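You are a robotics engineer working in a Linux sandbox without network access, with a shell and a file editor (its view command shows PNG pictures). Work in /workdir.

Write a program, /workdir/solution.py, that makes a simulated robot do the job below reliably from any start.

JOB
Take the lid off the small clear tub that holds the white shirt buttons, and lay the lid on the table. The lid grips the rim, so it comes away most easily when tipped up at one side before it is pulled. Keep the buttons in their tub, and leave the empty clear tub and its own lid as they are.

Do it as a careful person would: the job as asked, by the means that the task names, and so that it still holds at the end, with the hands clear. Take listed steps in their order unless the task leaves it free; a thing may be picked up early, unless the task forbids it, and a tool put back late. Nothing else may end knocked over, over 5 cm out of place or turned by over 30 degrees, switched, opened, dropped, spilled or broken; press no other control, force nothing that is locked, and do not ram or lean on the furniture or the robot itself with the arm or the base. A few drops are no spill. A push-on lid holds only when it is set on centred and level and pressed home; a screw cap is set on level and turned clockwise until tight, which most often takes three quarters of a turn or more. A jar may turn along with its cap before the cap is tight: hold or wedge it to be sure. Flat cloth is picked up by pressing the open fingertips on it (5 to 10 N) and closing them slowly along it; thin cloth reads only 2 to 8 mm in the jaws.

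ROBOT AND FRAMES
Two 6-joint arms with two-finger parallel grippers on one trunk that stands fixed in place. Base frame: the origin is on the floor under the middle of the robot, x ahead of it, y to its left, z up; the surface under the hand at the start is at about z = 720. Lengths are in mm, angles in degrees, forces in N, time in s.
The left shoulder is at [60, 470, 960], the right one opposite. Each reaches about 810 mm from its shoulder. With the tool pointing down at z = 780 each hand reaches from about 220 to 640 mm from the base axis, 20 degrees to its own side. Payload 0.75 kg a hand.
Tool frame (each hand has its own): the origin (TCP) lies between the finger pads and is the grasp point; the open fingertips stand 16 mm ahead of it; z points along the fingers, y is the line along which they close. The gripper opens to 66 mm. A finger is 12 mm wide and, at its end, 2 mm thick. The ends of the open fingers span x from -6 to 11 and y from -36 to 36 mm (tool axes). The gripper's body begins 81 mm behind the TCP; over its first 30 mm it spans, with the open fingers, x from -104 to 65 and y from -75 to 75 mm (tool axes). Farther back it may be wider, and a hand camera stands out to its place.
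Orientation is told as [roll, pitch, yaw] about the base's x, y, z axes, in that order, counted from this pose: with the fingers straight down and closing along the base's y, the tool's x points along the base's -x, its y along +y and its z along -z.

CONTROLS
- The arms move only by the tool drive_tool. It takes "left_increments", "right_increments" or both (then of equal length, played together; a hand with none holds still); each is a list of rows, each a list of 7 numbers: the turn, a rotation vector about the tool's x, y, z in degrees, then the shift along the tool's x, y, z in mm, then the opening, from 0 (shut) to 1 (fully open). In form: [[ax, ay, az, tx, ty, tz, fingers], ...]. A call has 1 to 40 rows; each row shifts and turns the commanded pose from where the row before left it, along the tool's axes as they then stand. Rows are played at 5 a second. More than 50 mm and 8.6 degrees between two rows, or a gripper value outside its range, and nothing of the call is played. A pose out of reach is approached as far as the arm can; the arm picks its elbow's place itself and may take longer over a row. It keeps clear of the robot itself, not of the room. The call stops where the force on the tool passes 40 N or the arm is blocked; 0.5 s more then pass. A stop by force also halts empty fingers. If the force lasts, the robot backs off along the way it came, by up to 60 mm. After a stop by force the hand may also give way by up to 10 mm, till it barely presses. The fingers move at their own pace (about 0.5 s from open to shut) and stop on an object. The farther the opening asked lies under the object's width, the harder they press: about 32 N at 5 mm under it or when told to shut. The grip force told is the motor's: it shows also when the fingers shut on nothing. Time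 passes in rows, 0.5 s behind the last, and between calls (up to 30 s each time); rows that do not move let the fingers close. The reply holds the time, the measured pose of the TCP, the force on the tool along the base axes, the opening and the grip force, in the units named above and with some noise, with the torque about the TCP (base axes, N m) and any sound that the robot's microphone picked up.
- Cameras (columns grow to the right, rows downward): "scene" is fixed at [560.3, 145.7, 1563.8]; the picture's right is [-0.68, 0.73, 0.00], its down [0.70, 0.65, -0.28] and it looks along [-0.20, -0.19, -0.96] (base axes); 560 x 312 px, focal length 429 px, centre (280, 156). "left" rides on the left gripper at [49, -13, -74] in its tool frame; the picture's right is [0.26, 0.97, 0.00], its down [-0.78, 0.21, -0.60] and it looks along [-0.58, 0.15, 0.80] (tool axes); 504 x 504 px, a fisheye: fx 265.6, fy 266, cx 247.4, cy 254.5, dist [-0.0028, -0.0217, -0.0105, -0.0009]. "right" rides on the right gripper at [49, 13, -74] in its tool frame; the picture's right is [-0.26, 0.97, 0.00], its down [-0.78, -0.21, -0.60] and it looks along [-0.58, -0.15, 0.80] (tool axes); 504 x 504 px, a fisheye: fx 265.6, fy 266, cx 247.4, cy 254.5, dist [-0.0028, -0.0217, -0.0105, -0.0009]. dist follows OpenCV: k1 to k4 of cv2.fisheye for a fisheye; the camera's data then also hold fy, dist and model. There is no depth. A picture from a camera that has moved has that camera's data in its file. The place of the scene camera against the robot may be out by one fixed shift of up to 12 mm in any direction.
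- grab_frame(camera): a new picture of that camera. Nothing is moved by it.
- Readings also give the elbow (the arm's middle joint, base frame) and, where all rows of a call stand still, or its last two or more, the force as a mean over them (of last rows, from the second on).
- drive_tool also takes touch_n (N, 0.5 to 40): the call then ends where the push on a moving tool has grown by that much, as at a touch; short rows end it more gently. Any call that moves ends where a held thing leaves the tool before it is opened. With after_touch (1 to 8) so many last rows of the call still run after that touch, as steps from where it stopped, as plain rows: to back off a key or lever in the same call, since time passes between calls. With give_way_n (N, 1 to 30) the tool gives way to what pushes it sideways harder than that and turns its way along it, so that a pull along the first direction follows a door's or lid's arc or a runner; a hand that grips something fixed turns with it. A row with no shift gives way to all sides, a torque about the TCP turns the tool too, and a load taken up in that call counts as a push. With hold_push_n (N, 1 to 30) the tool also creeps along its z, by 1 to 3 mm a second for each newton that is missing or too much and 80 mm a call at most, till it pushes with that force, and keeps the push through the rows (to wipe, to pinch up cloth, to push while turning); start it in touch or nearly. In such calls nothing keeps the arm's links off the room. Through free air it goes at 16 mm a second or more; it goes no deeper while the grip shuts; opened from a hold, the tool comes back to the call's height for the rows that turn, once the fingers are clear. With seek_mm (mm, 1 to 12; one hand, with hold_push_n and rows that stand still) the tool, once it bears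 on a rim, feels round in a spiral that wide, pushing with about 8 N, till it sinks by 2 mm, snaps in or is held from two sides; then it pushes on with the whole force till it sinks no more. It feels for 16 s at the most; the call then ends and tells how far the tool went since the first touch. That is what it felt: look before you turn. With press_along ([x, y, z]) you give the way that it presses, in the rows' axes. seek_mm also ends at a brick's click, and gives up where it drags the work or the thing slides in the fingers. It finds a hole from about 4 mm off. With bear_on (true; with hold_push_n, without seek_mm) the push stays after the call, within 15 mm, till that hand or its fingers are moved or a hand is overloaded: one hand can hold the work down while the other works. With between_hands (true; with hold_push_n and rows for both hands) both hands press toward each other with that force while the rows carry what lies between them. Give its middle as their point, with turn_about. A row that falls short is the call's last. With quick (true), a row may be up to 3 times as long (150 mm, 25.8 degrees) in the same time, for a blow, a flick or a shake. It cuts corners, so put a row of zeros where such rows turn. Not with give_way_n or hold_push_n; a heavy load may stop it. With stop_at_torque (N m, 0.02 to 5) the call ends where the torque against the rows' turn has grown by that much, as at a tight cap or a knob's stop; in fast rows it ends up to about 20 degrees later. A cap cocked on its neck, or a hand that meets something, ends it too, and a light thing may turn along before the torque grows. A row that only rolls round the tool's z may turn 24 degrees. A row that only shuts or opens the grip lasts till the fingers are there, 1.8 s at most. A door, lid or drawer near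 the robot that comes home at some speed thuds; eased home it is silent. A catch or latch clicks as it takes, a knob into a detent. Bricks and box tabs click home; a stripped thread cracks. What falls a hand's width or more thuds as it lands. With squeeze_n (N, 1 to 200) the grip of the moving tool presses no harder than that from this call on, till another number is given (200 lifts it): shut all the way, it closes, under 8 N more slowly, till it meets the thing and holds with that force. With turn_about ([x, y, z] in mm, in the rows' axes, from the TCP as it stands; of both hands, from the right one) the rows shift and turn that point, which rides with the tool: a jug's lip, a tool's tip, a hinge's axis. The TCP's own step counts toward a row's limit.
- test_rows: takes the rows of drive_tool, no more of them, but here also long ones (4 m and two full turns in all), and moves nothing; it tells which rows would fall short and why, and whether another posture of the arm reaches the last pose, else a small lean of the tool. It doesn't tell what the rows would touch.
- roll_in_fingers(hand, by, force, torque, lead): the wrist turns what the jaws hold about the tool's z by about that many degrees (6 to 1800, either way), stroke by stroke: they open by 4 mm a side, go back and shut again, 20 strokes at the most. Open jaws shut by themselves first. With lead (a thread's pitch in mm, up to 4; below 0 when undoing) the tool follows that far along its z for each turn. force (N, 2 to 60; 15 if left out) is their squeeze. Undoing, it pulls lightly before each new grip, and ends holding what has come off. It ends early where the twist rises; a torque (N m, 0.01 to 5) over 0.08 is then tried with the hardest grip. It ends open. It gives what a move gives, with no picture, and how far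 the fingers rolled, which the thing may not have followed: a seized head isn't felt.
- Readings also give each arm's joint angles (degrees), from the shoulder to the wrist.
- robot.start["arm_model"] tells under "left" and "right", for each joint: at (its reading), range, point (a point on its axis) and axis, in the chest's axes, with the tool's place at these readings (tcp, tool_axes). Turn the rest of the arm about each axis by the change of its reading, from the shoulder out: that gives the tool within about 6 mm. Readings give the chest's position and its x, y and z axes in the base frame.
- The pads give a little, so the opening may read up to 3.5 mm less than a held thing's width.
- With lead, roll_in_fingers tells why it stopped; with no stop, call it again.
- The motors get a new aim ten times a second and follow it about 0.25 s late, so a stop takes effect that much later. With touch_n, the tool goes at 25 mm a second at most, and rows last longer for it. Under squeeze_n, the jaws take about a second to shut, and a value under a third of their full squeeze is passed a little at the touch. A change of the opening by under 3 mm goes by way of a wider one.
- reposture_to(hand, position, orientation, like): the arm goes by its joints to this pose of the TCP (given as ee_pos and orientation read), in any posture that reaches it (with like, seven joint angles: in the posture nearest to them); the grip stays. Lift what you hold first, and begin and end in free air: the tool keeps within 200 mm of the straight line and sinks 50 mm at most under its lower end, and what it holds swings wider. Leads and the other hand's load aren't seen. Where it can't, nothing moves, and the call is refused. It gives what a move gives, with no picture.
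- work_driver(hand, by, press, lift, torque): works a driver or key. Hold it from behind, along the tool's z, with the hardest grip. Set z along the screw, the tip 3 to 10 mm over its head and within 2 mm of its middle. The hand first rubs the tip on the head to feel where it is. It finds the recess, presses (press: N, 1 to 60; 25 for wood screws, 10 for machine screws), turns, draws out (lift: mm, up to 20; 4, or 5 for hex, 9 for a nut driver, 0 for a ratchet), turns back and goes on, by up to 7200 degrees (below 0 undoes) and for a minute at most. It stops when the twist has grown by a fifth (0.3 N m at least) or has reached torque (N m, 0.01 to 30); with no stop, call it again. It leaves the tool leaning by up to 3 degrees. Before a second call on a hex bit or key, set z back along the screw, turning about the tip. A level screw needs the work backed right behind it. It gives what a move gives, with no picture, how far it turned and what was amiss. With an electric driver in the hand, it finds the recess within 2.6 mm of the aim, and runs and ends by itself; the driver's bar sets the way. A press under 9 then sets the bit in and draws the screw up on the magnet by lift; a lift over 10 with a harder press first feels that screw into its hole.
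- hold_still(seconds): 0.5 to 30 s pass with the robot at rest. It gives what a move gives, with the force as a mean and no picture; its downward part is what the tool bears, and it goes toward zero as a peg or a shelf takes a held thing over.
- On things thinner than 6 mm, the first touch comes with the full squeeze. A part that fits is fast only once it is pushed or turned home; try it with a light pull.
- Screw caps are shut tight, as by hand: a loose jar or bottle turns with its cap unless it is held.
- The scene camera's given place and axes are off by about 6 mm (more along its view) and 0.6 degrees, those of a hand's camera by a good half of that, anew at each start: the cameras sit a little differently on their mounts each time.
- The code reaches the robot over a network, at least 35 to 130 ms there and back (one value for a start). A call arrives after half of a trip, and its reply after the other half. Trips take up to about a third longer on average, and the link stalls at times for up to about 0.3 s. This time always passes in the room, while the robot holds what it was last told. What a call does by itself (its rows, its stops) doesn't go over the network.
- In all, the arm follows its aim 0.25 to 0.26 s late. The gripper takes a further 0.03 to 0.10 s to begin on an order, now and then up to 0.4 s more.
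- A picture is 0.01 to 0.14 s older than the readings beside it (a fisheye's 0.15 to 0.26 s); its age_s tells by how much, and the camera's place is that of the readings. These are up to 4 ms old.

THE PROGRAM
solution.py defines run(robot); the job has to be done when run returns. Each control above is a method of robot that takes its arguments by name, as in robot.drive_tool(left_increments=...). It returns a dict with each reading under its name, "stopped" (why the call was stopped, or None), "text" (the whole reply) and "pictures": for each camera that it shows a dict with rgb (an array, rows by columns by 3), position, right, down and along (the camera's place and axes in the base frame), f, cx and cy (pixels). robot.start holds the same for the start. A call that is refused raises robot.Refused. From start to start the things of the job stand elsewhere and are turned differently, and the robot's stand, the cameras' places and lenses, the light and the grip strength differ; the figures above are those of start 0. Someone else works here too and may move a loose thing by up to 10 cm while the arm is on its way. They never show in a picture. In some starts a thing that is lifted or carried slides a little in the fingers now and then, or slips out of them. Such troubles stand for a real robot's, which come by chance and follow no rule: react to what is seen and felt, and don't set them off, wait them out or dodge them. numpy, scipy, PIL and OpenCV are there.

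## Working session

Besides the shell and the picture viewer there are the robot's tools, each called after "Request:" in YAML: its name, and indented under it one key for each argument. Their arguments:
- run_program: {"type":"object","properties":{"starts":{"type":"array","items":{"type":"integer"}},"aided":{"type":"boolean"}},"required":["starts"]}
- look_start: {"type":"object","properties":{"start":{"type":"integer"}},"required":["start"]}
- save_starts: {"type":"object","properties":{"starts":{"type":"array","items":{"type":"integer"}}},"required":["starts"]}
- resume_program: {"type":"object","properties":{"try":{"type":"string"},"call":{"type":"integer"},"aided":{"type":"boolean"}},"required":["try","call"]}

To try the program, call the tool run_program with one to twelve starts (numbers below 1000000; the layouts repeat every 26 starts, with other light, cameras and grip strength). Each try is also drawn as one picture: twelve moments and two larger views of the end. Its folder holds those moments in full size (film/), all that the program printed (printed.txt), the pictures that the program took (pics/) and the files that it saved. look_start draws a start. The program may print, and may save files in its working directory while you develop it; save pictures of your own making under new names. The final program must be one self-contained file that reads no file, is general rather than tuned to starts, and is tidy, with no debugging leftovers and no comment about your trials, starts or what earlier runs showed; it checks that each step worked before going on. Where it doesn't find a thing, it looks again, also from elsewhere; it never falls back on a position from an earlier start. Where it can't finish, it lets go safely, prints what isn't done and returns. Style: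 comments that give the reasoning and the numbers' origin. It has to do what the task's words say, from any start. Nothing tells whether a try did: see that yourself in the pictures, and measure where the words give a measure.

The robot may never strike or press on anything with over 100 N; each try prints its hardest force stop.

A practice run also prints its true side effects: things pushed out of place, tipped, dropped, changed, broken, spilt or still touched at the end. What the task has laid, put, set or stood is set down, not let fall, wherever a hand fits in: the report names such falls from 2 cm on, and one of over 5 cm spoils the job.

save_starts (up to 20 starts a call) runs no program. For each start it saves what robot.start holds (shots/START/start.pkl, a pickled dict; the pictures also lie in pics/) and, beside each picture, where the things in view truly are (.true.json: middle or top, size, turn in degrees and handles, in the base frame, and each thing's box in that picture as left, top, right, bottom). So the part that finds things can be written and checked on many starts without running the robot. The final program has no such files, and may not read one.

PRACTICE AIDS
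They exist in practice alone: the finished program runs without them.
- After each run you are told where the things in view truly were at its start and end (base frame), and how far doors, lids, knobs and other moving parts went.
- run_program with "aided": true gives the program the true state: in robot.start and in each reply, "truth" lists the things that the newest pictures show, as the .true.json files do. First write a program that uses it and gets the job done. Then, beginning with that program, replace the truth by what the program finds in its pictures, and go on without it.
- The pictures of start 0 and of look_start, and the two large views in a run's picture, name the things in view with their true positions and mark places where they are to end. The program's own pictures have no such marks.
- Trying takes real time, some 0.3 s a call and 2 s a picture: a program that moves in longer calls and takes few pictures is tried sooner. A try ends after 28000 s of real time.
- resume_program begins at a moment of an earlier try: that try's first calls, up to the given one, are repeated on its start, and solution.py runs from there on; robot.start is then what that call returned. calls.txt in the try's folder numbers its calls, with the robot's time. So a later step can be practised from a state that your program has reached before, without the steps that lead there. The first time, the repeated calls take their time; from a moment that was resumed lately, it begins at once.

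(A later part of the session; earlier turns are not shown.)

```bash
cd /workdir && cat mk.sh && wc -l src/*.py && cat src/d_job.py
```

```text
#!/bin/bash
cd /workdir/src
if [ "$1" = final ]; then cat a_geometry.py b_vision.py c_arm.py d_job.py | grep -v '# dbg$' > ../solution.py
else cat a_geometry.py b_vision.py c_arm.py dbg.py d_job.py $1 > ../solution.py; fi
python3 -m py_compile ../solution.py
  192 src/a_geometry.py
  274 src/b_vision.py
  220 src/c_arm.py
  385 src/d_job.py
   55 src/dbg.py
 1126 total
# ----------------------------------------------------------------------------------------- the job

ATTEMPTS = 6
# Joint angles that choose the wrist's posture: in these, all of the work lies within the joints' ranges.
LEFT_POSTURE = [25, 55, 0, 61, 40, 55, -86]
RIGHT_POSTURE = [48, 54, 0, 84, 6, -30, -94]
# Clamping force of the first and later pries. Friction on the wall must outlast the lid's grip, which
# takes about 10 N, and the wall bears about 18 N.
CLAMP_FORCES = (11, 12, 13)
PROP_GAP = 34  # the left fingertips span the flat part of the end wall, so the tub cannot swivel
PRY_GAP = 8  # both right fingertips fit under the skirt
STOP_GAP = 12  # the right fingertips cover the heights at which the lid's edge may arrive
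HOOK_GAP = 30  # the upper finger passes well over the lid while the lower one is under it
LAY_DIP = 30  # keeps the gripper's body, 75 mm to either side, off the table
# Places for the lid, from the button tub: toward the robot, where the left hand reaches the table
# easily. The nearest leaves 50 mm between lid and tub.
SPOTS = [(x, y) for y in (10, 50, 90) for x in (-140, -170, -200)]


def wall_inset(z):
    """How far the wall, which leans out by 10 degrees, lies inside the lid's edge at height z."""
    return 10.3 - z * np.tan(np.radians(10))


def hook(y, z, gap=HOOK_GAP, dip=12):
    """The left hand with one finger above the other, the lower tip y outside the lid's edge and z above
    the tub's foot. The wrist is swung 7 degrees toward the robot to keep the shoulder off its limit."""
    return tool_pose([0, y, z], -90, dip, -90, TIP + [0, gap / 2, 0]) @ turn([0, -7, 0], TIP)


class Job:
    def __init__(self, robot):
        self.robot = robot
        self.state = dict(robot.start, lid_loose=False)  # the newest readings
        DBG["state"] = self.state  # dbg
        self.left, self.right = (Arm(robot, hand, self.state) for hand in ("left", "right"))
        self.place = None  # the button tub as the overview shows it
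        self.quarter, self.length = 0, 2 * LID[1]  # which sides the hands work on, and how far apart
        self.pries = 0
        self.spots = list(SPOTS)
        self.lifted = False  # whether the lid has left the tub

    def worked(self, step, *args):
        try:
            step(*args)
            return True
        except (Trouble, self.robot.Refused) as trouble:
            print(f"Setback: {trouble}")
            return False

    def edge(self, arm):
        """The frame under the lid's edge on this arm's side, at the tub's foot, with y to the left."""
        side = 1 if arm is self.left else -1
        return arm.stack.tub @ turn([0, 0, 90 * self.quarter]) @ shift(0, side * self.length / 2, 0)

    def inward(self, arm):
        return unit((arm.stack.tub - self.edge(arm))[:3, 3] * [1, 1, 0])

    def holding(self):
        """Shut jaws read about 2 mm on the lid's panel, 7 mm on its skirt, and 0 on nothing."""
        return self.left.gap == 0 and self.left.read("opening") > 0.8

    # ---- finding the tubs

    def scene(self):
        reply = self.robot.grab_frame(camera="scene")
        listen(reply, self.state)
        return View(reply["pictures"]["scene"])

    def overviews(self):
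        """Views of the table: as it is, with the arms out of the way, and from the hands."""
        yield self.scene()
        for arm, y in ((self.left, 350), (self.right, -350)):
            arm.go_home()
            arm.jump(frame(TOOL_DOWN, [330, y, TABLE_Z + 260]), arm.rest)
        yield self.scene()
        for arm, y in ((self.left, 250), (self.left, 50), (self.right, -200)):
            arm.jump(frame(TOOL_DOWN, [400, y, TABLE_Z + 260]), arm.rest)
            yield arm.look()

    def see(self, arm, whole, tub, guesses=None, least=FAIR_MATCH):
        """Fit the stack in this hand's camera, and return the guess that led to the best fit. Unless
        the match is sure, look again and search twice as widely."""
        lid = loose(2, 1.5) * self.state["lid_loose"]
        fits = []
        for wider, enough in ((1, SURE_MATCH), (2, least)):
            view = arm.look()
            fits += [(*fit_stack(view, guess, wider * whole, wider * tub, wider * lid), guess)
                     for guess in guesses or [arm.stack]]
            match, stack, guess = max(fits, key=lambda fit: fit[0])
            if match > enough:
                arm.stack = stack
                return guess
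        raise Trouble(f"the {arm.hand} camera does not show the tubs where they should be")

    def hover(self, place):
        """Turn the left camera on a place from the arm's own side. That keeps the elbow bent: on a
        stretched arm the joints' friction alone can read as 40 N and stop a move."""
        self.left.jump(shift(*place[:2, 3], TABLE_Z) @ tool_pose([0, 120, 142], -90, 55), LEFT_POSTURE)

    def look_over(self, place, guesses):
        """From straight above, either outline of the stack could be the upper one: the left camera
        decides from the side. Its spread covers the errors of both cameras and of the readings."""
        self.hover(place)
        self.place = self.see(self.left, loose(14, 3), sliding(5, 3), guesses, least=SURE_MATCH).tub

    def locate(self):
        for view in self.overviews():
            tubs = find_lids(view, TABLE_Z + TUB_HEIGHT)
            guesses = [Stack(lower, tub, tub) for tub in tubs for lower in find_lower(view, tub)]
            if any(self.worked(self.look_over, tub, guesses) for tub in tubs):
                return
        raise Trouble("the button tub is not to be seen")

    def find(self):
        """Bring both hands to within 60 mm of the tub. The spreads shrink with the way since the last
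        look, over which the readings' error can have changed."""
        left, right = self.left, self.right
        self.locate()
        self.quarter = int(np.round((-10 - yaw_of(self.place)) / 90))  # the sides facing left and right
        self.length = 2 * LID[1 - self.quarter % 2]
        left.glide(self.edge(left) @ tool_pose([0, 35, 30], -90, 30))
        self.see(left, loose(6, 2), sliding(2, 1.5))
        right.stack = left.stack.moved(self.place @ inv(left.stack.tub))
        right.jump(self.edge(right) @ tool_pose([-100, -57, 125], 45, 20, -90), RIGHT_POSTURE)
        self.see(right, loose(14, 3), sliding(1, 1))
        right.glide(self.edge(right) @ tool_pose([-45, -35, 55], 50, 20, -60))
        self.see(right, loose(6, 2), sliding(1, 1))

    # ---- loosening the lid

    def prop(self, clear):
        """The left fingertips side by side, `clear` off the wall, half way up to the skirt."""
        tip = [0, clear - wall_inset(16), 16]
        return self.edge(self.left) @ tool_pose(tip, -90, 30, 0, [-1.35, 0, 16])

    def lever(self, clear, z):
        """The right hand with its lower fingertip `clear` off the wall. It comes in at a slant, as its
        reach demands, and is rolled so that its jaws open upward along the leaning wall."""
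        tip = [-3 - 0.3 * clear, wall_inset(z) - clear, z]
        return self.edge(self.right) @ tool_pose(tip, 54, 13, -50, [-1.35, PRY_GAP / 2 + 1, 16])

    def approach(self):
        left, right = self.left, self.right
        left.glide(self.prop(14), mm=8)
        self.see(left, loose(4, 1.5), sliding(0.7, 0.7))
        left.grip(PROP_GAP)
        right.glide(self.lever(30, 22), mm=10)
        self.see(right, loose(4, 1.5), sliding(0.7, 0.7))
        right.grip(PRY_GAP)
        right.settle(self.lever(10, 17), mm=5)
        self.see(right, loose(2, 0.7), sliding(0.7, 0.7))
        # Each hand stops short by twice the fit's error: a tub that is clamped before the hands are on
        # their way up gets pressed onto the lower lid.
        for arm, pose in ((left, self.prop(4.5)), (right, self.lever(4.5, 17))):
            arm.glide(shift(0, 0, 9) @ arm.pose, mm=1.2)  # learns the lag of a slow lift, to lift level
            arm.glide(shift(*-6 * self.inward(arm)) @ pose, mm=3)
            arm.settle(pose, mm=3)
            arm.rest_there()
        dbg_rep(self, "touch")  # dbg

    def pry(self):
        left, right = self.left, self.right
        inward = {arm: self.inward(arm) for arm in (left, right)}
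        heights = {arm: arm.pose[2, 3] for arm in inward}
        # Soft arms sink as they press, so the tub is lifted as the clamp tightens and never bears on
        # the lower lid. It also goes 4 mm toward that lid's middle, and 4 mm to the left, which the
        # hook will push it back by.
        aside = 2 * unit((left.stack.lower - left.stack.tub)[:2, 3]) - 2 * inward[left][:2]
        for lift, force in ((4, 5), (11, 8)):
            goals = {arm: shift(*aside, max(1, heights[arm] + lift - arm.pose[2, 3])) @ arm.pose
                     for arm in inward}
            drive({arm: arm.plan(arm.line(goals[arm], mm=1.2), force * inward[arm]) for arm in inward})
            dbg_rep(self, f"{force}N")  # dbg
        force = CLAMP_FORCES[min(self.pries, len(CLAMP_FORCES) - 1)]
        drive({arm: arm.stand(force * inward[arm]) for arm in inward})
        dbg_rep(self, "full", left)  # dbg
        self.pries += 1
        # Open in small steps so as not to flick the lid off, and after the pop on to 24 mm, so that the
        # skirt is past the rim and does not snap back. At 36 mm the finger is above the lid anyway.
        for gap in range(PRY_GAP + 4, 37, 4):
            right.grip(gap)
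            print("gap", gap, right.read("opening"))  # dbg
            if self.state["lid_loose"]:
                right.grip(max(gap, 24))
                break
        dbg_rep(self, "pried")  # dbg
        # As the hands part at 5 mm/s, the tapered tub slides down between them onto the lower lid.
        drive({arm: arm.stand(np.zeros(3)) for arm in inward})
        right.glide(shift(*-20 * inward[right]) @ right.pose, mm=1, learn=False)
        left.glide(shift(*-30 * inward[left]) @ left.pose, mm=4, learn=False)
        dbg_rep(self, "off")  # dbg
        if not self.state["lid_loose"]:
            raise Trouble("the lid did not come loose")

    # ---- lifting the lid off

    def watch(self, least=FAIR_MATCH):
        """Look at the stack anew with the right hand, from above the level of the lid."""
        self.right.glide(self.edge(self.right) @ tool_pose([-50, -35, 65], 50, 22, -90))
        self.right.grip(FULL_OPENING)
        self.see(self.right, loose(6, 2), sliding(5, 3), least=least)

    def backstop(self, clear):
        """The right fingertips at the height of the lid, `clear` off its edge."""
        return self.edge(self.right) @ tool_pose([3, -clear, 36], 54, 13, -50)

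    def block(self):
        """A finger that slides under the loose lid drags it along, so the right hand stands in its way.
        14 mm off, it lets the far skirt get past the rim but leaves the tub itself alone."""
        right = self.right
        self.watch()
        right.glide(self.backstop(25), mm=10)
        self.see(right, loose(4, 1.5), sliding(1.5, 1))
        right.grip(STOP_GAP)
        right.glide(self.backstop(14), mm=3)
        right.glide(self.backstop(1.5), mm=2)  # puts back a lid that has slid away from the hook's side
        dbg_rep(self, "nudged", right)  # dbg
        right.settle(self.backstop(14), mm=3)
        right.rest_there()
        dbg_rep(self, "blocked")  # dbg

    def take(self):
        left, right = self.left, self.right
        left.stack = right.stack.moved(left.stack.lower @ inv(right.stack.lower))
        left.glide(self.edge(left) @ hook(40, 55, dip=25))
        left.grip(HOOK_GAP)
        self.see(left, loose(12, 3), sliding(2.5, 2))  # rolling the wrist changes the readings' error
        left.settle(self.edge(left) @ hook(18, 27), mm=6)
        self.see(left, loose(4, 1.5), sliding(1.5, 1))
        # Meet the wall 8 mm under the skirt. Aiming 2 mm into it covers the fit's error; the tub gives way.
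        edge = self.edge(left)
        left.settle(edge @ hook(0, 28), mm=3)
        left.glide(edge @ hook(-7, 28), mm=2, learn=False)
        dbg_rep(self, "under")  # dbg
        if not self.state["lid_loose"]:
            raise Trouble("the lid has snapped back on")
        # The light tub mostly drops off the rising fingertip by 50 mm, and the lid's overhang stays on it
        # up to about 70 mm, so between these the lid alone is hooked. The rise is plumb rather than along
        # the fitted tub: were the first joint to turn back, its slack would cost the whole overhang.
        left.glide(shift(0, 0, (edge @ hook(-7, 57) - left.pose)[2, 3]) @ left.pose, mm=2, learn=False)
        dbg_rep(self, "hooked", left)  # dbg
        # Slide in till the pads are on the panel. A tub that is still ahead of the finger holds the hands
        # over 10 mm apart; otherwise they miss their places by about 2 mm.
        stop = right.pose
        for goal in (edge @ hook(-30, 65, dip=9), edge @ hook(-42, 69, dip=8)):
            left.glide(goal, mm=3, learn=False)
            dbg_rep(self, "slid")  # dbg
            print("jam", ((goal - left.pose + right.pose - stop)[:3, 3] @ self.inward(left)).round(1))  # dbg
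            if (goal - left.pose + right.pose - stop)[:3, 3] @ self.inward(left) > 6:
                self.unhook()
                raise Trouble("the tub came along with the lid")
        # Bring the upper finger down while the lower one stays.
        gaps = (26, 22, 18, 14, 11)
        left.follow([edge @ hook(-42, 69, gap, dip=8) for gap in gaps], gaps=gaps)
        dbg_rep(self, "narrow", left)  # dbg
        right.glide(shift(0, 0, 10) @ self.backstop(30), mm=5)  # the pinch swings the lid's far end up
        left.grip(0, rows=2, squeeze_n=12)  # ample for a lid of a few grams
        dbg_rep(self, "pinched")  # dbg
        if not self.holding():
            raise Trouble("the finger missed the lid")
        self.lifted = True
        self.hold_up()
        dbg_rep(self, "lifted")  # dbg

    def hold_up(self):
        """Hold the lid over the tub, its far end some 25 mm above the rim."""
        pose = self.edge(self.left) @ hook(-42, 95, gap=6, dip=8)
        self.left.glide(shift(0, 0, (pose - self.left.pose)[2, 3]) @ self.left.pose, mm=6)
        self.left.glide(pose)

    def unhook(self):
        """Let tub and lid down. The fingertip leaves 10 mm above the rim, and steeply, so that they slide
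        off it instead of being dragged along."""
        for y, z in ((-12, 54), (-4, 50), (20, 50)):
            self.left.glide(self.edge(self.left) @ hook(y, z, dip=58), mm=3, degrees=3, learn=False)
            dbg_rep(self, "unh", self.left)  # dbg

    def put_back(self):
        """Rest the lid loosely on the rim, so far over that the lower finger comes down beside the tub."""
        left, edge = self.left, self.edge(self.left)
        self.hold_up()
        for z in (95, 70):
            left.glide(edge @ hook(2, z, gap=6, dip=8), mm=4)
        left.grip(HOOK_GAP)
        dbg_rep(self, "put", left)  # dbg
        for y in (2, 45):
            left.glide(edge @ hook(y, 26), mm=3, learn=False)
            dbg_rep(self, "put", left)  # dbg

    # ---- laying it down

    def free_spot(self):
        """The shift from the tub's foot to a bare patch of the table that has not been tried yet."""
        view = self.scene()
        for spot in self.spots:
            if bare_table(view, self.place[:2, 3] + spot + [0, 10]):  # the lid follows the finger a little
                self.spots.remove(spot)
                return shift(*spot, -TUB_HEIGHT)
        raise Trouble("no free table is to be seen beside the tub")

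    def lay(self):
        left = self.left
        offset = self.free_spot()
        spot = offset @ self.edge(left)
        # Carry it over, tilt it, and sink till its far edge is about to touch: 75 mm of the lid stand
        # out of the jaws, so that edge hangs 45 to 50 mm lower.
        left.glide(spot @ hook(-44, 140, gap=6))
        left.glide(spot @ hook(-44, 85, 6, LAY_DIP), mm=10)
        left.glide(spot @ hook(-44, 58, 6, LAY_DIP), mm=4)
        dbg_rep(self, "far edge down")  # dbg
        if not self.holding():
            raise Trouble("the lid has slipped out of the jaws")
        # Open while sinking on an arc about the far edge: the lid rides down on the lower finger.
        heights, gaps = np.linspace(58, 9, 18), np.linspace(8, 50, 18)
        ys = np.sqrt((self.length - 24) ** 2 - heights ** 2) - self.length
        left.follow([spot @ hook(*step, LAY_DIP) for step in zip(ys, heights, gaps)], gaps=gaps, learn=False)
        dbg_rep(self, "lowered")  # dbg
        # Draw the finger out ever more steeply, so that the near edge slides off it and is not dragged.
        left.glide(spot @ hook(25, 9, 50, dip=58), mm=3, degrees=3, learn=False)
        dbg_rep(self, "out")  # dbg
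        left.glide(spot @ hook(35, 70, 50, dip=58))
        left.grip(FULL_OPENING, squeeze_n=200)
        dbg_rep(self, "laid")  # dbg
        lid = offset @ shift(0, 15, -LID_LOW) @ left.stack.tub
        if not shows_lid(left.look(), lid, loose(3, 1.5) + sliding(9, 4.5)):
            raise Trouble("the lid is not to be seen where it was laid")

    def check_lid_at(self, lid):
        self.hover(lid)
        if not shows_lid(self.left.look(), lid, loose(14, 3)):
            raise Trouble("the left camera shows no lid on the table there")

    def find_laid_lid(self):
        """Look for a lid lying flat on the table, clear of the tub, and confirm it from close by."""
        lids = [lid for lid in find_lids(self.scene(), TABLE_Z - LID_LOW)
                if norm((lid - self.place)[:2, 3]) > LID[0] + FOOT[0]]
        if not any(self.worked(self.check_lid_at, lid) for lid in lids):
            self.left.go_home()
            raise Trouble("the lid is not to be seen on the table")

    def check_tub(self):
        self.right.stack = self.right.stack._replace(lid=None)
        self.watch(least=0.26)  # the lower tub by itself would match less

    # ---- the whole

    def remove_lid(self):
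        """One attempt, which leaves out what earlier attempts have already achieved."""
        if self.holding():
            self.hold_up()
        else:
            self.find()
            if not self.state["lid_loose"]:
                self.approach()
                self.pry()
            self.block()
            self.take()
        self.lay()

    def retreat(self):
        """Take both hands away, each with a second try; return whether they got there."""
        return all([self.worked(arm.go_home) or self.worked(arm.go_home) for arm in (self.left, self.right)])


def run(robot):
    job = Job(robot)
    undone = []
    for _ in range(ATTEMPTS):
        if job.worked(job.remove_lid):
            if not job.worked(job.check_tub):
                undone.append("the open tub could not be seen standing in its place")
            break
        if not job.holding():
            job.retreat()
            if job.lifted and job.worked(job.find_laid_lid):
                break
    else:
        if job.holding():
            job.worked(job.put_back)
        undone.append("the lid is not lying on the table" if job.lifted else "the lid is still on the tub")
    if not job.retreat():
        undone.append("a hand could not be taken away")
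    job.scene()  # dbg
    print("Not done: " + "; ".join(undone) + "." if undone else "Done: the lid lies on the table.")
```

```bash
cd /workdir && cat src/a_geometry.py src/b_vision.py src/c_arm.py
```

```text
"""Take the lid off the tub of shirt buttons and lay it on the table.

The button tub stands on the lid of the empty tub, and both are wider than a gripper opens. Pressing
the upper tub down would unseat the lower lid, so the work is shared like this:

1. Find the stack in an overview, then fit its outline in each hand's own camera.
2. Clamp the tub between the fingertips of both hands and lift it just clear of the lower lid.
3. Open the right jaws: one finger keeps the wall, the other tips that end of the lid up till it pops.
4. Set the tub back. The left hand hooks the loose lid, slides under it and pinches its panel.
5. Lay the lid on free table, look that it lies there and that the tub stands, and withdraw.

Lengths are in mm, angles in degrees and forces in N. Poses are 4 x 4 matrices in the base frame.
"""
import re
from collections import namedtuple

import cv2
import numpy as np
from numpy.linalg import inv, norm
from scipy.ndimage import gaussian_filter1d
from scipy.spatial.transform import Rotation as Rot

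# ---------------------------------------------------------------------------------------- geometry

# Both tubs are of one make, measured in close-up pictures. Outlines are rounded rectangles, given
# as (half width, half length, corner radius). A tub's frame lies in the middle of its foot, with y
# along its length; a lid's frame is that of a tub that it would be closing.
LID = (43.0, 58.0, 20.4)
FOOT = (31.8, 46.8, 13.2)
SHOULDER = (37.4, 52.4, 14.8)
LID_LOW, LID_TOP = 34.9, 41.7  # heights of the skirt's lower edge and of the lid's top
SHOULDER_Z, RIM_Z = 32.0, 40.0
TUB_HEIGHT = 42.0  # with its lid
TABLE_Z = 720.0  # from the description of the robot

FULL_OPENING = 66.0
TOOL_DOWN = np.diag([-1.0, 1.0, -1.0])  # the tool's axes at orientation [0, 0, 0]
# Corners of the open +y finger as the hand's camera sees it, and the middle of the fingers' ends,
# both in the tool frame.
FINGER_OUTLINE = np.array([[16.1, 48.7, -20], [9.0, 32.7, 16], [-1.35, 32.7, 16.2], [-20.2, 37.6, -40]])
TIP = np.array([3.8, 0.0, 16.0])


def unit(v):
    return v / np.maximum(norm(v, axis=-1, keepdims=True), 1e-9)


def frame(rot, at):
    T = np.eye(4)
    T[:3, :3], T[:3, 3] = rot, at
    return T


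def shift(x, y, z):
    return frame(np.eye(3), (x, y, z))


def turn(rotvec, about=(0, 0, 0)):
    rot = Rot.from_rotvec(rotvec, degrees=True).as_matrix()
    return frame(rot, about - rot @ np.asarray(about, float))


def flat(x, y, yaw):
    return shift(x, y, 0) @ turn([0, 0, yaw])


def carry(T, points):
    return np.asarray(points, float) @ T[:3, :3].T + T[:3, 3]


def yaw_of(T):
    return np.degrees(np.arctan2(T[1, 0], T[0, 0]))


def angle_between(A, B):
    return np.degrees(Rot.from_matrix(A[:3, :3].T @ B[:3, :3]).magnitude())


def tool_pose(tip, heading, dip, roll=0.0, point=TIP):
    """The pose that puts `point` of the tool at `tip`. The fingers point along `heading` (from x)
    and `dip` below level; at roll 0 they close level."""
    h, d = np.radians([heading, dip])
    z = np.array([np.cos(h) * np.cos(d), np.sin(h) * np.cos(d), -np.sin(d)])
    y = np.array([-np.sin(h), np.cos(h), 0.0])
    return frame(np.column_stack([np.cross(y, z), y, z]), tip) @ turn([0, 0, roll]) @ inv(shift(*point))


def between(A, B, t):
    """The pose a share t of the way from A to B, with the fingertips on a straight line."""
    rotvec = Rot.from_matrix(A[:3, :3].T @ B[:3, :3]).as_rotvec()
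    tip = (1 - t) * carry(A, TIP) + t * carry(B, TIP)
    return frame(A[:3, :3] @ Rot.from_rotvec(t * rotvec).as_matrix(), tip) @ shift(*-TIP)


# ------------------------------------------------------------------------- how the tubs should look

class View:
    """A picture, its camera, and a mask of the pixels that may be used."""

    def __init__(self, picture):
        self.lens = picture
        self.rgb = np.ascontiguousarray(picture["rgb"], dtype=np.float32)
        axes = np.column_stack([picture["right"], picture["down"], picture["along"]])
        self.pose = frame(Rot.from_matrix(axes).as_matrix(), picture["position"])
        self.usable = np.ones(self.rgb.shape[:2], np.float32)
        if picture.get("model") == "fisheye":  # black outside a circle of about 265 px radius
            rows, cols = np.indices(self.usable.shape)
            self.usable[np.hypot(cols - picture["cx"], rows - picture["cy"]) > 262] = 0

    def pixels(self, points):
        lens = self.lens
        q = carry(inv(self.pose), points)
        if lens.get("model") == "fisheye":
            r = np.hypot(q[..., 0], q[..., 1]) + 1e-9
            angle = np.arctan2(r, q[..., 2])
            scale = angle * (1 + sum(k * angle ** (2 * i + 2) for i, k in enumerate(lens["dist"]))) / r
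        else:
            scale = 1 / q[..., 2]
        focal = [lens["f"], lens.get("fy", lens["f"])]
        return q[..., :2] * scale[..., None] * focal + [lens["cx"], lens["cy"]]


def sample(image, pixels):
    places = pixels.reshape(len(pixels), -1, 2).astype(np.float32)
    return cv2.remap(image, places, None, cv2.INTER_LINEAR).reshape(pixels.shape[:-1] + image.shape[2:])


def ring(shape, z, inset=0.0):
    """Points round a rounded rectangle, anticlockwise and about 10 mm apart."""
    a, b, r = shape
    centres = np.array([[1, 1], [-1, 1], [-1, -1], [1, -1], [1, 1]]) * [a - r, b - r]
    points = []
    for k in range(4):
        angles = np.radians(90 * k + np.linspace(0, 90, 5))
        arc = centres[k] + (r - inset) * np.c_[np.cos(angles), np.sin(angles)]
        side = np.linspace(arc[-1], arc[-1] + centres[k + 1] - centres[k], 8 if k % 2 else 5)
        points += [*arc, *side[1:-1]]
    return np.c_[points, np.full(len(points), z)]


TOP_RING, LOW_RING = ring(LID, LID_TOP), ring(LID, LID_LOW)
FOOT_RING, SHOULDER_RING = ring(FOOT, 0.0), ring(SHOULDER, SHOULDER_Z)
RIM_RING = ring(LID, RIM_Z, inset=3.0)  # the lid overhangs the rim by 3 mm


def links(points):
    return np.stack([points, np.roll(points, -1, 0)], 1)


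def facing(low, high, eye):
    """Which panels of the wall between two rings face the eye, and where the wall turns away."""
    low, high = links(low), links(high)
    normal = np.cross(low[:, 1] - low[:, 0], high.mean(1) - low.mean(1))
    near = ((eye - low.mean(1)) * normal).sum(1) > 0
    return near, near != np.roll(near, 1)


def lid_edges(eye):
    """Groups of (segments, weight). Silhouettes show best, and folds between two faces least."""
    near, sides = facing(LOW_RING, TOP_RING, eye)
    above, below = eye[2] > LID_TOP, eye[2] < LID_LOW
    top, low = links(TOP_RING), links(LOW_RING)
    return [(top[near], 0.4 if above else 1.0), (low[near], 0.6 if below else 1.0),
            (top[~near & above], 1.0), (low[~near & below], 0.6),
            (np.stack([LOW_RING[sides], TOP_RING[sides]], 1), 1.5)]


def tub_edges(eye):
    near, sides = facing(FOOT_RING, SHOULDER_RING, eye)
    low, rise = FOOT_RING[sides], (SHOULDER_RING - FOOT_RING)[sides] / 3
    walls = [(np.stack([low + k * rise, low + (k + 1) * rise], 1), 1.2) for k in range(3)]
    return [(links(FOOT_RING)[near], 0.8), (links(RIM_RING), 1.0)] + walls


PARTS = {"lid": (lid_edges, np.vstack([TOP_RING, LOW_RING])),
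         "tub": (tub_edges, np.vstack([FOOT_RING, SHOULDER_RING]))}


def visible_edges(view, things):
    """Segments, their weights and their owners' indices, for things given as (kind, pose) from the
    top down: the milky plastic of each hides the edges of those after it."""
    found, hulls = [], []
    for index, (kind, pose) in enumerate(things):
        edges, corners = PARTS[kind]
        for group, weight in edges(carry(inv(pose), view.pose[:3, 3])):
            for segment, middle in zip(group, view.pixels(carry(pose, group.mean(1)))):
                if all(cv2.pointPolygonTest(hull, tuple(middle), True) < -1 for hull in hulls):
                    found.append((segment, weight, index))
        hulls.append(cv2.convexHull(view.pixels(carry(pose, corners)).astype(np.float32)))
    return map(np.array, zip(*found))


# ------------------------------------------------------------------- fitting outlines to a picture

STEP_PX = 0.5  # spacing of the samples across an edge
RNG = np.random.default_rng(0)

# A "match" is the share of an outline that lies on edges of the picture, less what chance gives.
# Clear plastic shows only part of its outline, so a right fit scores about 0.3 to 0.5, somewhat
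# less in glare, while a stack fitted the wrong way round stays near 0.2.
SURE_MATCH, FAIR_MATCH = 0.28, 0.2


def edge_profiles(view, ends, reach):
    """For segments in the picture: their normals, the slope of the colour across them up to `reach`
    pixels off, and where it is usable. Averaging along a segment lifts faint edges out of the grain."""
    along = ends[:, 1] - ends[:, 0]
    normal = unit(along)[:, ::-1] * [-1, 1]
    offsets = np.arange(-reach, reach + 0.01, STEP_PX)
    places = (ends[:, None, None, 0] + np.linspace(0, 1, 12)[:, None, None] * along[:, None, None]
              + offsets[:, None] * normal[:, None, None])
    slope = gaussian_filter1d(sample(view.rgb, places).mean(1), 0.9 / STEP_PX, axis=1, order=1) / STEP_PX
    return normal, slope, sample(view.usable, places).min(1) > 0.99


def edge_evidence(slope, usable):
    """Peaks of the slope. They level off above 1.3 grey levels a pixel, about the grain, so that the
    faint edges of the plastic count as much as the strong ones behind it."""
    size = norm(slope, axis=-1) / np.sqrt(3)
    peak = (size >= np.roll(size, 1, 1)) & (size > np.roll(size, -1, 1)) & usable
    return peak * size ** 2 / (size ** 2 + 1.3 ** 2)


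def fit_edges(view, outline, x, spread, reach, evidence):
    """Better the parameters x of an outline by up to `reach` pixels; return (match, x).

    outline(x) gives a function from parameters to the segments' pixels, and the segments' weights.
    `spread` is the expected size of each parameter, and 0 holds it fixed."""
    place, weights = outline(x)
    ends = place(x)
    normal, slope, usable = edge_profiles(view, ends, reach + 4)
    if not usable.any():
        return 0.0, x
    weights = weights * np.clip(norm(ends[:, 1] - ends[:, 0], axis=1) / 8, 0, 1)  # short ones are noisy
    marks = evidence(slope, usable)
    rows, middle = np.arange(len(ends)), (marks.shape[1] - 1) / 2
    # Linearised, a change u of the parameters only moves each segment along its profile, so
    # thousands of changes can be scored by looking them up.
    free = np.flatnonzero(spread)
    basis, offset = np.diag(spread)[free], x[free] / spread[free]
    jac = np.array([((place(x + 0.01 * d) - ends).mean(1) * normal).sum(1) / 0.01 for d in basis])
    effect = (jac * weights) @ jac.T / weights.sum()

    def score(u, blur):
        sigma = blur / STEP_PX
        table = np.minimum(gaussian_filter1d(marks, sigma, axis=1) * sigma * np.sqrt(2 * np.pi), 1)
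        table = np.where(usable, table - table[usable].mean(), 0)
        at = np.clip(middle + u @ jac / STEP_PX, 0, 2 * middle - 1e-6)
        k = at.astype(int)
        value = table[rows, k] * (k + 1 - at) + table[rows, k + 1] * (at - k)
        return value @ weights - 0.25 * ((u + offset) ** 2).sum(-1)

    def jitter(px, count):
        """Random changes that move the outline by about px pixels."""
        cov = inv(effect / px ** 2 + np.eye(len(free)) * max(1, 4 / px))
        return RNG.standard_normal((count, len(free))) @ np.linalg.cholesky(cov).T

    # The many parallel edges make false peaks, so a swarm is narrowed down instead of one guess.
    swarm = np.vstack([np.zeros(len(free)), jitter(reach / 4, 2400)])
    for px in np.geomspace(max(reach / 10, 0.6), reach / 40, 12):
        best = swarm[np.argsort(-score(swarm, np.clip(1.5 * px, 1.0, 2.5)))[:20]]
        swarm = np.vstack([best, np.repeat(best, 30, 0) + jitter(px, 600)])
    values = score(swarm, 1.0)
    seen = max(weights @ usable[:, int(middle)], 0.5 * weights.sum())
    return values.max() / seen, x + swarm[values.argmax()] @ basis


def search_edges(view, outline, spread, count, evidence=edge_evidence):
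    """Fit from `count` shifted guesses, coarse to fine, keeping fewer each round; return (match, x)."""
    spread = np.array(spread, float)
    shifts = np.isin(np.arange(len(spread)), (0, 1, 2, 6, 7))  # of the whole and of the upper tub
    guesses = RNG.uniform(-1.7, 1.7, (count, len(spread))) * spread * shifts
    guesses[0] = 0
    for reach, keep in ((24, count // 4 + 2), (12, 3), (8, 2), (5, 1), (3, 1)):
        fits = [fit_edges(view, outline, x, spread, reach, evidence) for x in guesses]
        fits.sort(key=lambda fit: -fit[0])
        guesses = [x for _, x in fits[:keep]]
    return fits[0]


def loose(mm, degrees):
    """The spread of a pose that may be off in every way."""
    return np.array([mm, mm, mm, degrees, degrees, degrees], float)


def sliding(mm, degrees):
    """The spread of a thing that can only slide on what it stands on."""
    return np.array([mm, mm, 0, 0, 0, degrees], float)


def motion_of(x, about):
    return shift(*x[:3]) @ turn(x[3:6], about)


def fit_mount(view, tool, opening):
    """The true pose of a hand's camera in the tool frame, from where it sees its fingers."""
    corners = FINGER_OUTLINE - [0, (FULL_OPENING - opening) / 2, 0]
    segments = np.vstack([links(a + np.linspace(0.12, 0.88, 4)[:, None] * (b - a))[:-1]
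                          for finger in (corners, (corners * [1, -1, 1])[::-1])
                          for a, b in zip(finger, finger[1:])])

    def outline(_):
        return (lambda x: view.pixels(carry(tool @ motion_of(x, TIP), segments))), np.full(len(segments), 3.0)

    def dark_to_light(slope, usable):
        return edge_evidence(np.maximum(slope, 0) / 5, usable)

    x = search_edges(view, outline, loose(4, 0.5), 8, dark_to_light)[1]  # the mount's stated error
    print("mount", x)  # dbg
    return inv(tool @ motion_of(x, TIP)) @ view.pose


def mask_fingers(view, tool, opening):
    roots = [[-25, 60, -55], [20, 62, -50]]  # where a finger leaves the picture
    corners = np.vstack([FINGER_OUTLINE, roots]) - [0, (FULL_OPENING - opening) / 2, 0]
    for side in (1, -1):
        points = np.vstack([np.linspace(a, b, 8) for a, b in links(corners * [1, side, 1])])
        polygon = np.round(view.pixels(carry(tool, points))).astype(np.int32)
        cv2.fillPoly(view.usable, [polygon], 0)
        cv2.polylines(view.usable, [polygon], True, 0, 7)


class Stack(namedtuple("Stack", "lower tub lid")):
    """Poses of the empty tub, of the button tub on it, and of the latter's lid (None once it is off)."""

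    def moved(self, motion):
        return Stack(*(motion @ pose for pose in self))

    def things(self):
        things = [("lid", self.lid), ("tub", self.tub), ("lid", self.lower), ("tub", self.lower)]
        return [(kind, pose) for kind, pose in things if pose is not None]


def fit_things(view, things, spread):
    def outline(x):
        segments, weights, owners = visible_edges(view, things(x))
< truncated lines 337-390 >
... just above the grain


def unlike_table(colour, seen):
    """What is darker than a shadow on the white table (under 58 %) or differently coloured."""
    table = np.percentile(colour[seen], 65, axis=0) if seen.any() else 0
    ratio = np.log((colour + 10) / (table + 10))
    return seen & ((ratio.mean(-1) < -0.55) | (np.ptp(ratio, axis=-1) > 0.3))


def beyond_lid(points):
    """How far points lie outside the lid's outline, and the direction of its normal there."""
    a, b, r = LID
    out = np.sign(points[..., :2]) * np.maximum(np.abs(points[..., :2]) - [a - r, b - r], 0)
    return norm(out, axis=-1) - r, np.arctan2(out[..., 1], out[..., 0])


def correlate(field, template):
    return sum(cv2.filter2D(np.float32(part(field)), -1, part(template), borderType=cv2.BORDER_CONSTANT)
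               for part in (np.real, np.imag))


def rim_scores(field):
    """How well each of the lid's four sides lies on edges, by [yaw, side, x, y]."""
    scores = []
    for yaw in YAWS:
        distance, normal = beyond_lid(carry(flat(0, 0, -yaw), grid((-72, 73), (-72, 73))))
        band = np.exp(-0.5 * ((distance + 2) / 2.5) ** 2 + 2j * (normal + np.radians(yaw)))  # skirt and rim
        sides = [band * (np.round(normal / np.pi * 2) % 4 == k) for k in range(4)]
        scores.append([correlate(field, side / np.abs(side).sum()) for side in sides])
    return np.array(scores)


def peaks(scores, points, count, apart):
    """The best (score, pose) of scores by [yaw, x, y], each 40 degrees or `apart` mm from the others."""
    for _ in range(count):
        k, i, j = np.unravel_index(scores.argmax(), scores.shape)
        yield scores[k, i, j], flat(*points[i, j, :2], YAWS[k])
        alike = np.abs((YAWS - YAWS[k] + 90) % 180 - 90) < 40
        scores[alike[:, None, None] & (norm(points - points[i, j], axis=-1) < apart)] = 0


def find_lids(view, z):
    """Likely poses of a level lid whose frame is at height z, within the arms' reach, the best first.
    Edges within 10 mm of anything dark or coloured do not count, which leaves out the mixed buttons."""
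    points = grid((200, 780), (-400, 480), z + LID_TOP)
    colour, seen = top_view(view, points)
    pale = cv2.dilate(unlike_table(colour, seen).astype(np.uint8), np.ones((11, 11))) == 0
    sides = rim_scores(edge_field(colour, seen & pale))
    # All four sides have to show: a lid then scores 0.3 to 0.6, and the table's clutter about 0.2.
    scores = (sides.mean(1) + sides.min(1)) / 2
    return [shift(0, 0, z) @ pose for score, pose in peaks(scores, points, 4, 50) if score > 0.25]


def find_lower(view, upper):
    """Likely poses of the empty tub under a button tub at `upper`."""
    local = grid((-130, 131), (-130, 131))
    eye = carry(inv(upper), view.pose[:3, 3])
    # The upper lid's own edges are left out, and what shows through it counts half.
    distance = beyond_lid(local + (eye - local) * TUB_HEIGHT / eye[2])[0]
    weight = np.select([distance > 4, distance < -16], [1, 0.5])
    scores = rim_scores(weight * edge_field(*top_view(view, carry(upper, local)))).mean(1)
    for score, yaw in zip(scores, YAWS):
        score *= beyond_lid(carry(flat(0, 0, -yaw), local))[0] < -5  # it must bear the upper tub's middle
    least = 0.7 * scores.max()  # it is half hidden, so close rivals are kept for the hand's camera to judge
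    return [upper @ shift(0, 0, -TUB_HEIGHT) @ pose
            for score, pose in peaks(scores, local, 3, 20) if score >= least]


def bare_table(view, middle):
    """Whether the table is bare on a patch the size of the lid, with 7 to 17 mm to spare all round."""
    colour, seen = top_view(view, grid((-150, 150), (-175, 175)) + [*middle, TABLE_Z])
    taken = unlike_table(colour, seen) | ~seen | (np.abs(edge_field(colour, seen)) > 0.8)
    print("! spot", middle, taken[50:-50, 50:-50].mean().round(3))  # dbg
    return taken[50:-50, 50:-50].mean() < 0.04  # the outer 100 mm only serve to tell the table's colour


# ---------------------------------------------------------------------------------------- the arms

class Trouble(Exception):
    """A step did not work."""


class Arm:
    """One arm, steered so that its readings, not its commands, arrive where they are wanted.

    The joints are soft and have friction, so a command has to lead the wanted pose by a lag that
    depends on the way each joint turns, and by the wind-up that a wanted push takes."""

    # Command less reading of each joint while its angle falls (first row) and rises, measured in free
    # air. The second joint bears the arm's weight, hence its large lag. `follow` refines these.
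    LAG = np.array([[-0.15, -2.8, 0, -0.9, -0.15, -0.35, -0.25], [0.13, -0.2, 0, 0.2, 0.4, 0.45, 0.3]])
    # N m per radian of the six moving joints, from the force readings against their deflection.
    STIFFNESS = np.array([155, 195, 210, 78, 45, 10.4])

    def __init__(self, robot, hand, state):
        self.robot, self.hand, self.state = robot, hand, state
        model, chest = state["arm_model"][hand], np.array(state["chest position"])
        self.zero, self.limits = np.array(model["at"]), np.array(model["range"])
        self.points, self.axes = np.array(model["point"]) + chest, np.array(model["axis"])
        self.tool = frame(Rot.from_matrix(np.array(model["tool_axes"]).T).as_matrix(), model["tcp"] + chest)
        self.joints = np.flatnonzero(norm(self.axes, axis=1) > 0.5)  # one of the seven is a dummy
        self.rest = self.angles
        self.lag = self.LAG.copy()
        self.command, self.gap, self.force = self.pose, FULL_OPENING, np.zeros(3)
        self.aim = self.way = None  # joint angles at the end of the last plan, and how they last turned
        self.mount = None
        # The readings are off by up to 6 degrees, differently for each arm and posture. The camera
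        # shares that error with the fingers, so each arm works from the stack as it last saw it itself.
        self.stack = None

    def read(self, name):
        return np.array(self.state[f"{self.hand}_{name}"], float)

    @property
    def pose(self):
        rot = Rot.from_euler("xyz", self.read("orientation"), degrees=True).as_matrix()
        return frame(rot @ TOOL_DOWN, self.read("ee_pos"))

    @property
    def angles(self):
        """The joint angles at which the arm's model agrees with the pose that is read."""
        return self.solve(self.pose, self.read("joint angles"))[0]

    def forward(self, q):
        """The tool's pose, and its shift and turn per radian of each joint."""
        T, points, axes = np.eye(4), [], []
        for j in self.joints:
            points.append(carry(T, self.points[j]))
            axes.append(T[:3, :3] @ self.axes[j])
            T = T @ turn(self.axes[j] * (q[j] - self.zero[j]), self.points[j])
        T = T @ self.tool
        return T, np.cross(axes, T[:3, 3] - points), np.array(axes)

    def solve(self, pose, seed):
        """Joint angles near `seed` for a pose, and the miss that remains (a radian counts 200 mm)."""
        q = np.array(seed, float)
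        for _ in range(60):
            T, shifts, turns = self.forward(q)
            miss = np.r_[(pose - T)[:3, 3], 200 * Rot.from_matrix(pose[:3, :3] @ T[:3, :3].T).as_rotvec()]
            if norm(miss) < 0.02:
                break
            jac = np.hstack([shifts, 200 * turns])
            step = np.degrees(np.linalg.solve(jac @ jac.T + 25 * np.eye(6), jac @ miss))
            q[self.joints] += step * min(1, 15 / np.abs(step).max())
            q = np.clip(q, *self.limits.T)
        return q, norm(miss)

    def windup(self, q, force):
        """How far each joint's command must lead for the fingertips to push with this force."""
        T, shifts, turns = self.forward(q)
        torques = (shifts @ force + turns @ np.cross(T[:3, :3] @ TIP, force)) / 1000
        lead = np.zeros(7)
        lead[self.joints] = np.degrees(torques / self.STIFFNESS)
        return lead

    def lead(self, q, lag, force):
        return self.forward(q + lag + self.windup(q, force))[0]

    def plan(self, poses, force=None, gaps=None):
        """Steps (command, gap) that take the hand through the poses while its push goes over to `force`."""
        q = anchor = self.angles
        lag = self.solve(self.command, q)[0] - q - self.windup(q, self.force)
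        forces = np.linspace(self.force, self.force if force is None else force, len(poses) + 1)
        gaps = [self.gap, *([self.gap] * len(poses) if gaps is None else gaps)]
        way, steps = np.zeros(7), []
        for k, pose in enumerate(poses):
            target, miss = self.solve(pose, q)
            if miss > 3:
                raise Trouble(f"the {self.hand} hand cannot reach where it is needed")
            moved = np.abs(target - anchor) > 0.04  # a joint that all but stands keeps its lag
            before, way = way, np.where(moved, np.sign(target - anchor), way)
            anchor = np.where(moved, target, anchor)
            lag = np.select([way < 0, way > 0], self.lag, lag)
            if not steps or way[1] != before[1]:  # take up the slack before moving on
                steps.append((self.lead(q, lag, forces[k]), gaps[k]))
            q = target
            steps.append((self.lead(q, lag, forces[k + 1]), gaps[k + 1]))
        self.force, self.aim, self.way = forces[-1], q, way
        return steps

    def stand(self, force, rows=6):
        """Steps that change the push on the spot. Each joint is left in the middle of its friction,
        for at either end of it the arm creeps on."""
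        q, forces = self.angles, np.linspace(self.force, force, rows + 1)
        self.force = forces[-1]
        return [(self.lead(q, self.lag.mean(0), push), self.gap) for push in forces]

    def rest_there(self):
        drive({self: self.stand(self.force, rows=1)})

    def grip(self, gap, rows=1, **options):
        drive({self: [(self.command, gap)] * rows}, **options)

    def follow(self, poses, learn=True, force=None, gaps=None):
        """Move through the poses. In free air (`learn`), what the joints miss corrects their lag."""
        drive({self: self.plan(poses, force, gaps)})
        if learn:
            self.lag += 0.8 * np.clip(self.aim - self.angles, -0.6, 0.6) * [self.way < 0, self.way > 0]

    def line(self, pose, mm, degrees=5):
        """Poses from here to `pose`, at most so far apart. Each takes one row of 0.2 s."""
        start = self.pose
        way = norm(carry(pose, TIP) - carry(start, TIP))
        count = int(max(way / mm, angle_between(start, pose) / degrees)) + 1
        return [between(start, pose, (k + 1) / count) for k in range(count)]

    def glide(self, pose, mm=20, degrees=5, **options):
        self.follow(self.line(pose, mm, degrees), **options)

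    def settle(self, pose, mm):
        """Glide, and once more if the miss is over a quarter of the lid's 3 mm overhang."""
        self.glide(pose, mm)
        if norm(carry(self.pose, TIP) - carry(pose, TIP)) > 0.8:
            self.glide(pose, mm)

    def rows_to(self, command, gap, count):
        start, rows = self.command, []
        for k in range(count):
            pose = between(start, command, (k + 1) / count)
            step = inv(self.command) @ pose
            rotvec = Rot.from_matrix(step[:3, :3]).as_rotvec(degrees=True)
            rows.append(np.r_[rotvec, step[:3, 3], gap / FULL_OPENING].tolist())
            self.command, self.gap = pose, gap
        return rows

    def jump(self, pose, posture):
        """Go by the joints to a pose in free air, in the posture nearest to the given one."""
        orientation = Rot.from_matrix(pose[:3, :3] @ TOOL_DOWN).as_euler("xyz", degrees=True)
        reply = self.robot.reposture_to(hand=self.hand, position=pose[:3, 3].tolist(),
                                        orientation=orientation.tolist(),
                                        like=self.solve(pose, posture)[0].tolist())
        self.command = pose
        take_in(reply, [self])

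    def go_home(self):
        """Back away level, rise to where a move by the joints is safe, and go to where the arm began."""
        home = self.forward(self.rest)[0]
        rise = home[2, 3] - 30 - self.pose[2, 3]
        if rise > 0:
            self.glide(shift(*-50 * self.pose[:2, 2], 0) @ self.pose, mm=5, force=np.zeros(3), learn=False)
            self.glide(shift(0, 0, rise) @ self.pose, learn=False)
        self.jump(home, self.rest)
        self.grip(FULL_OPENING, squeeze_n=200)

    def look(self):
        """A view from the hand's camera, put right against the fingers, and with these masked."""
        reply = self.robot.grab_frame(camera=self.hand)
        self.state["truth"] = reply.get("truth")  # dbg
        listen(reply, self.state)
        picture, tool, opening = reply["pictures"][self.hand], self.pose, float(self.read("opening"))
        if self.mount is None:
            # The fingers stand as they did at the start. In a blend of both pictures they show even
            # where one has glare on them or something dark behind them.
            blend = np.mean([picture["rgb"], self.robot.start["pictures"][self.hand]["rgb"]], 0)
            self.mount = fit_mount(View(dict(picture, rgb=blend)), tool, opening)
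            print("keys", list(reply))  # dbg
        view = View(picture)
        print("given", self.hand, (inv(tool) @ view.pose)[:3, 3])  # dbg
        view.pose = tool @ self.mount
        mask_fingers(view, tool, opening)
        return view


def listen(reply, state):
    """The lid pops as it lets go of the rim and snaps if it takes hold again. Loose, it sits only
    1.5 mm higher, which is too little to see for sure."""
    for line in reply["text"].splitlines():
        for sound in re.findall("pop|snap", line) if "heard" in line else []:
            state["lid_loose"] = sound == "pop"
    dbg_text(reply)  # dbg


def take_in(reply, arms):
    """Note the readings after a move of these arms, and raise Trouble if it was cut short."""
    arms[0].state.update(reply)
    listen(reply, arms[0].state)
    if reply["stopped"]:
        for arm in arms:
            arm.command, arm.force = arm.pose, np.zeros(3)
        raise Trouble(reply["stopped"])


def drive(plans, **options):
    """Play {arm: steps} together, within a row's 50 mm and 8.6 degrees and a call's 40 rows."""
    arms, rows = list(plans), {arm: [] for arm in plans}
    for k in range(max(map(len, plans.values()))):
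        steps = {arm: plan[min(k, len(plan) - 1)] for arm, plan in plans.items()}
        size = max(max(norm((command - arm.command)[:3, 3]) / 45, angle_between(command, arm.command) / 8)
                   for arm, (command, _) in steps.items())
        for arm, step in steps.items():
            rows[arm] += arm.rows_to(*step, count=int(size) + 1)
    for first in range(0, len(rows[arms[0]]), 40):
        call = {f"{arm.hand}_increments": rows[arm][first:first + 40] for arm in arms}
        take_in(arms[0].robot.drive_tool(**call, **options), arms)
```

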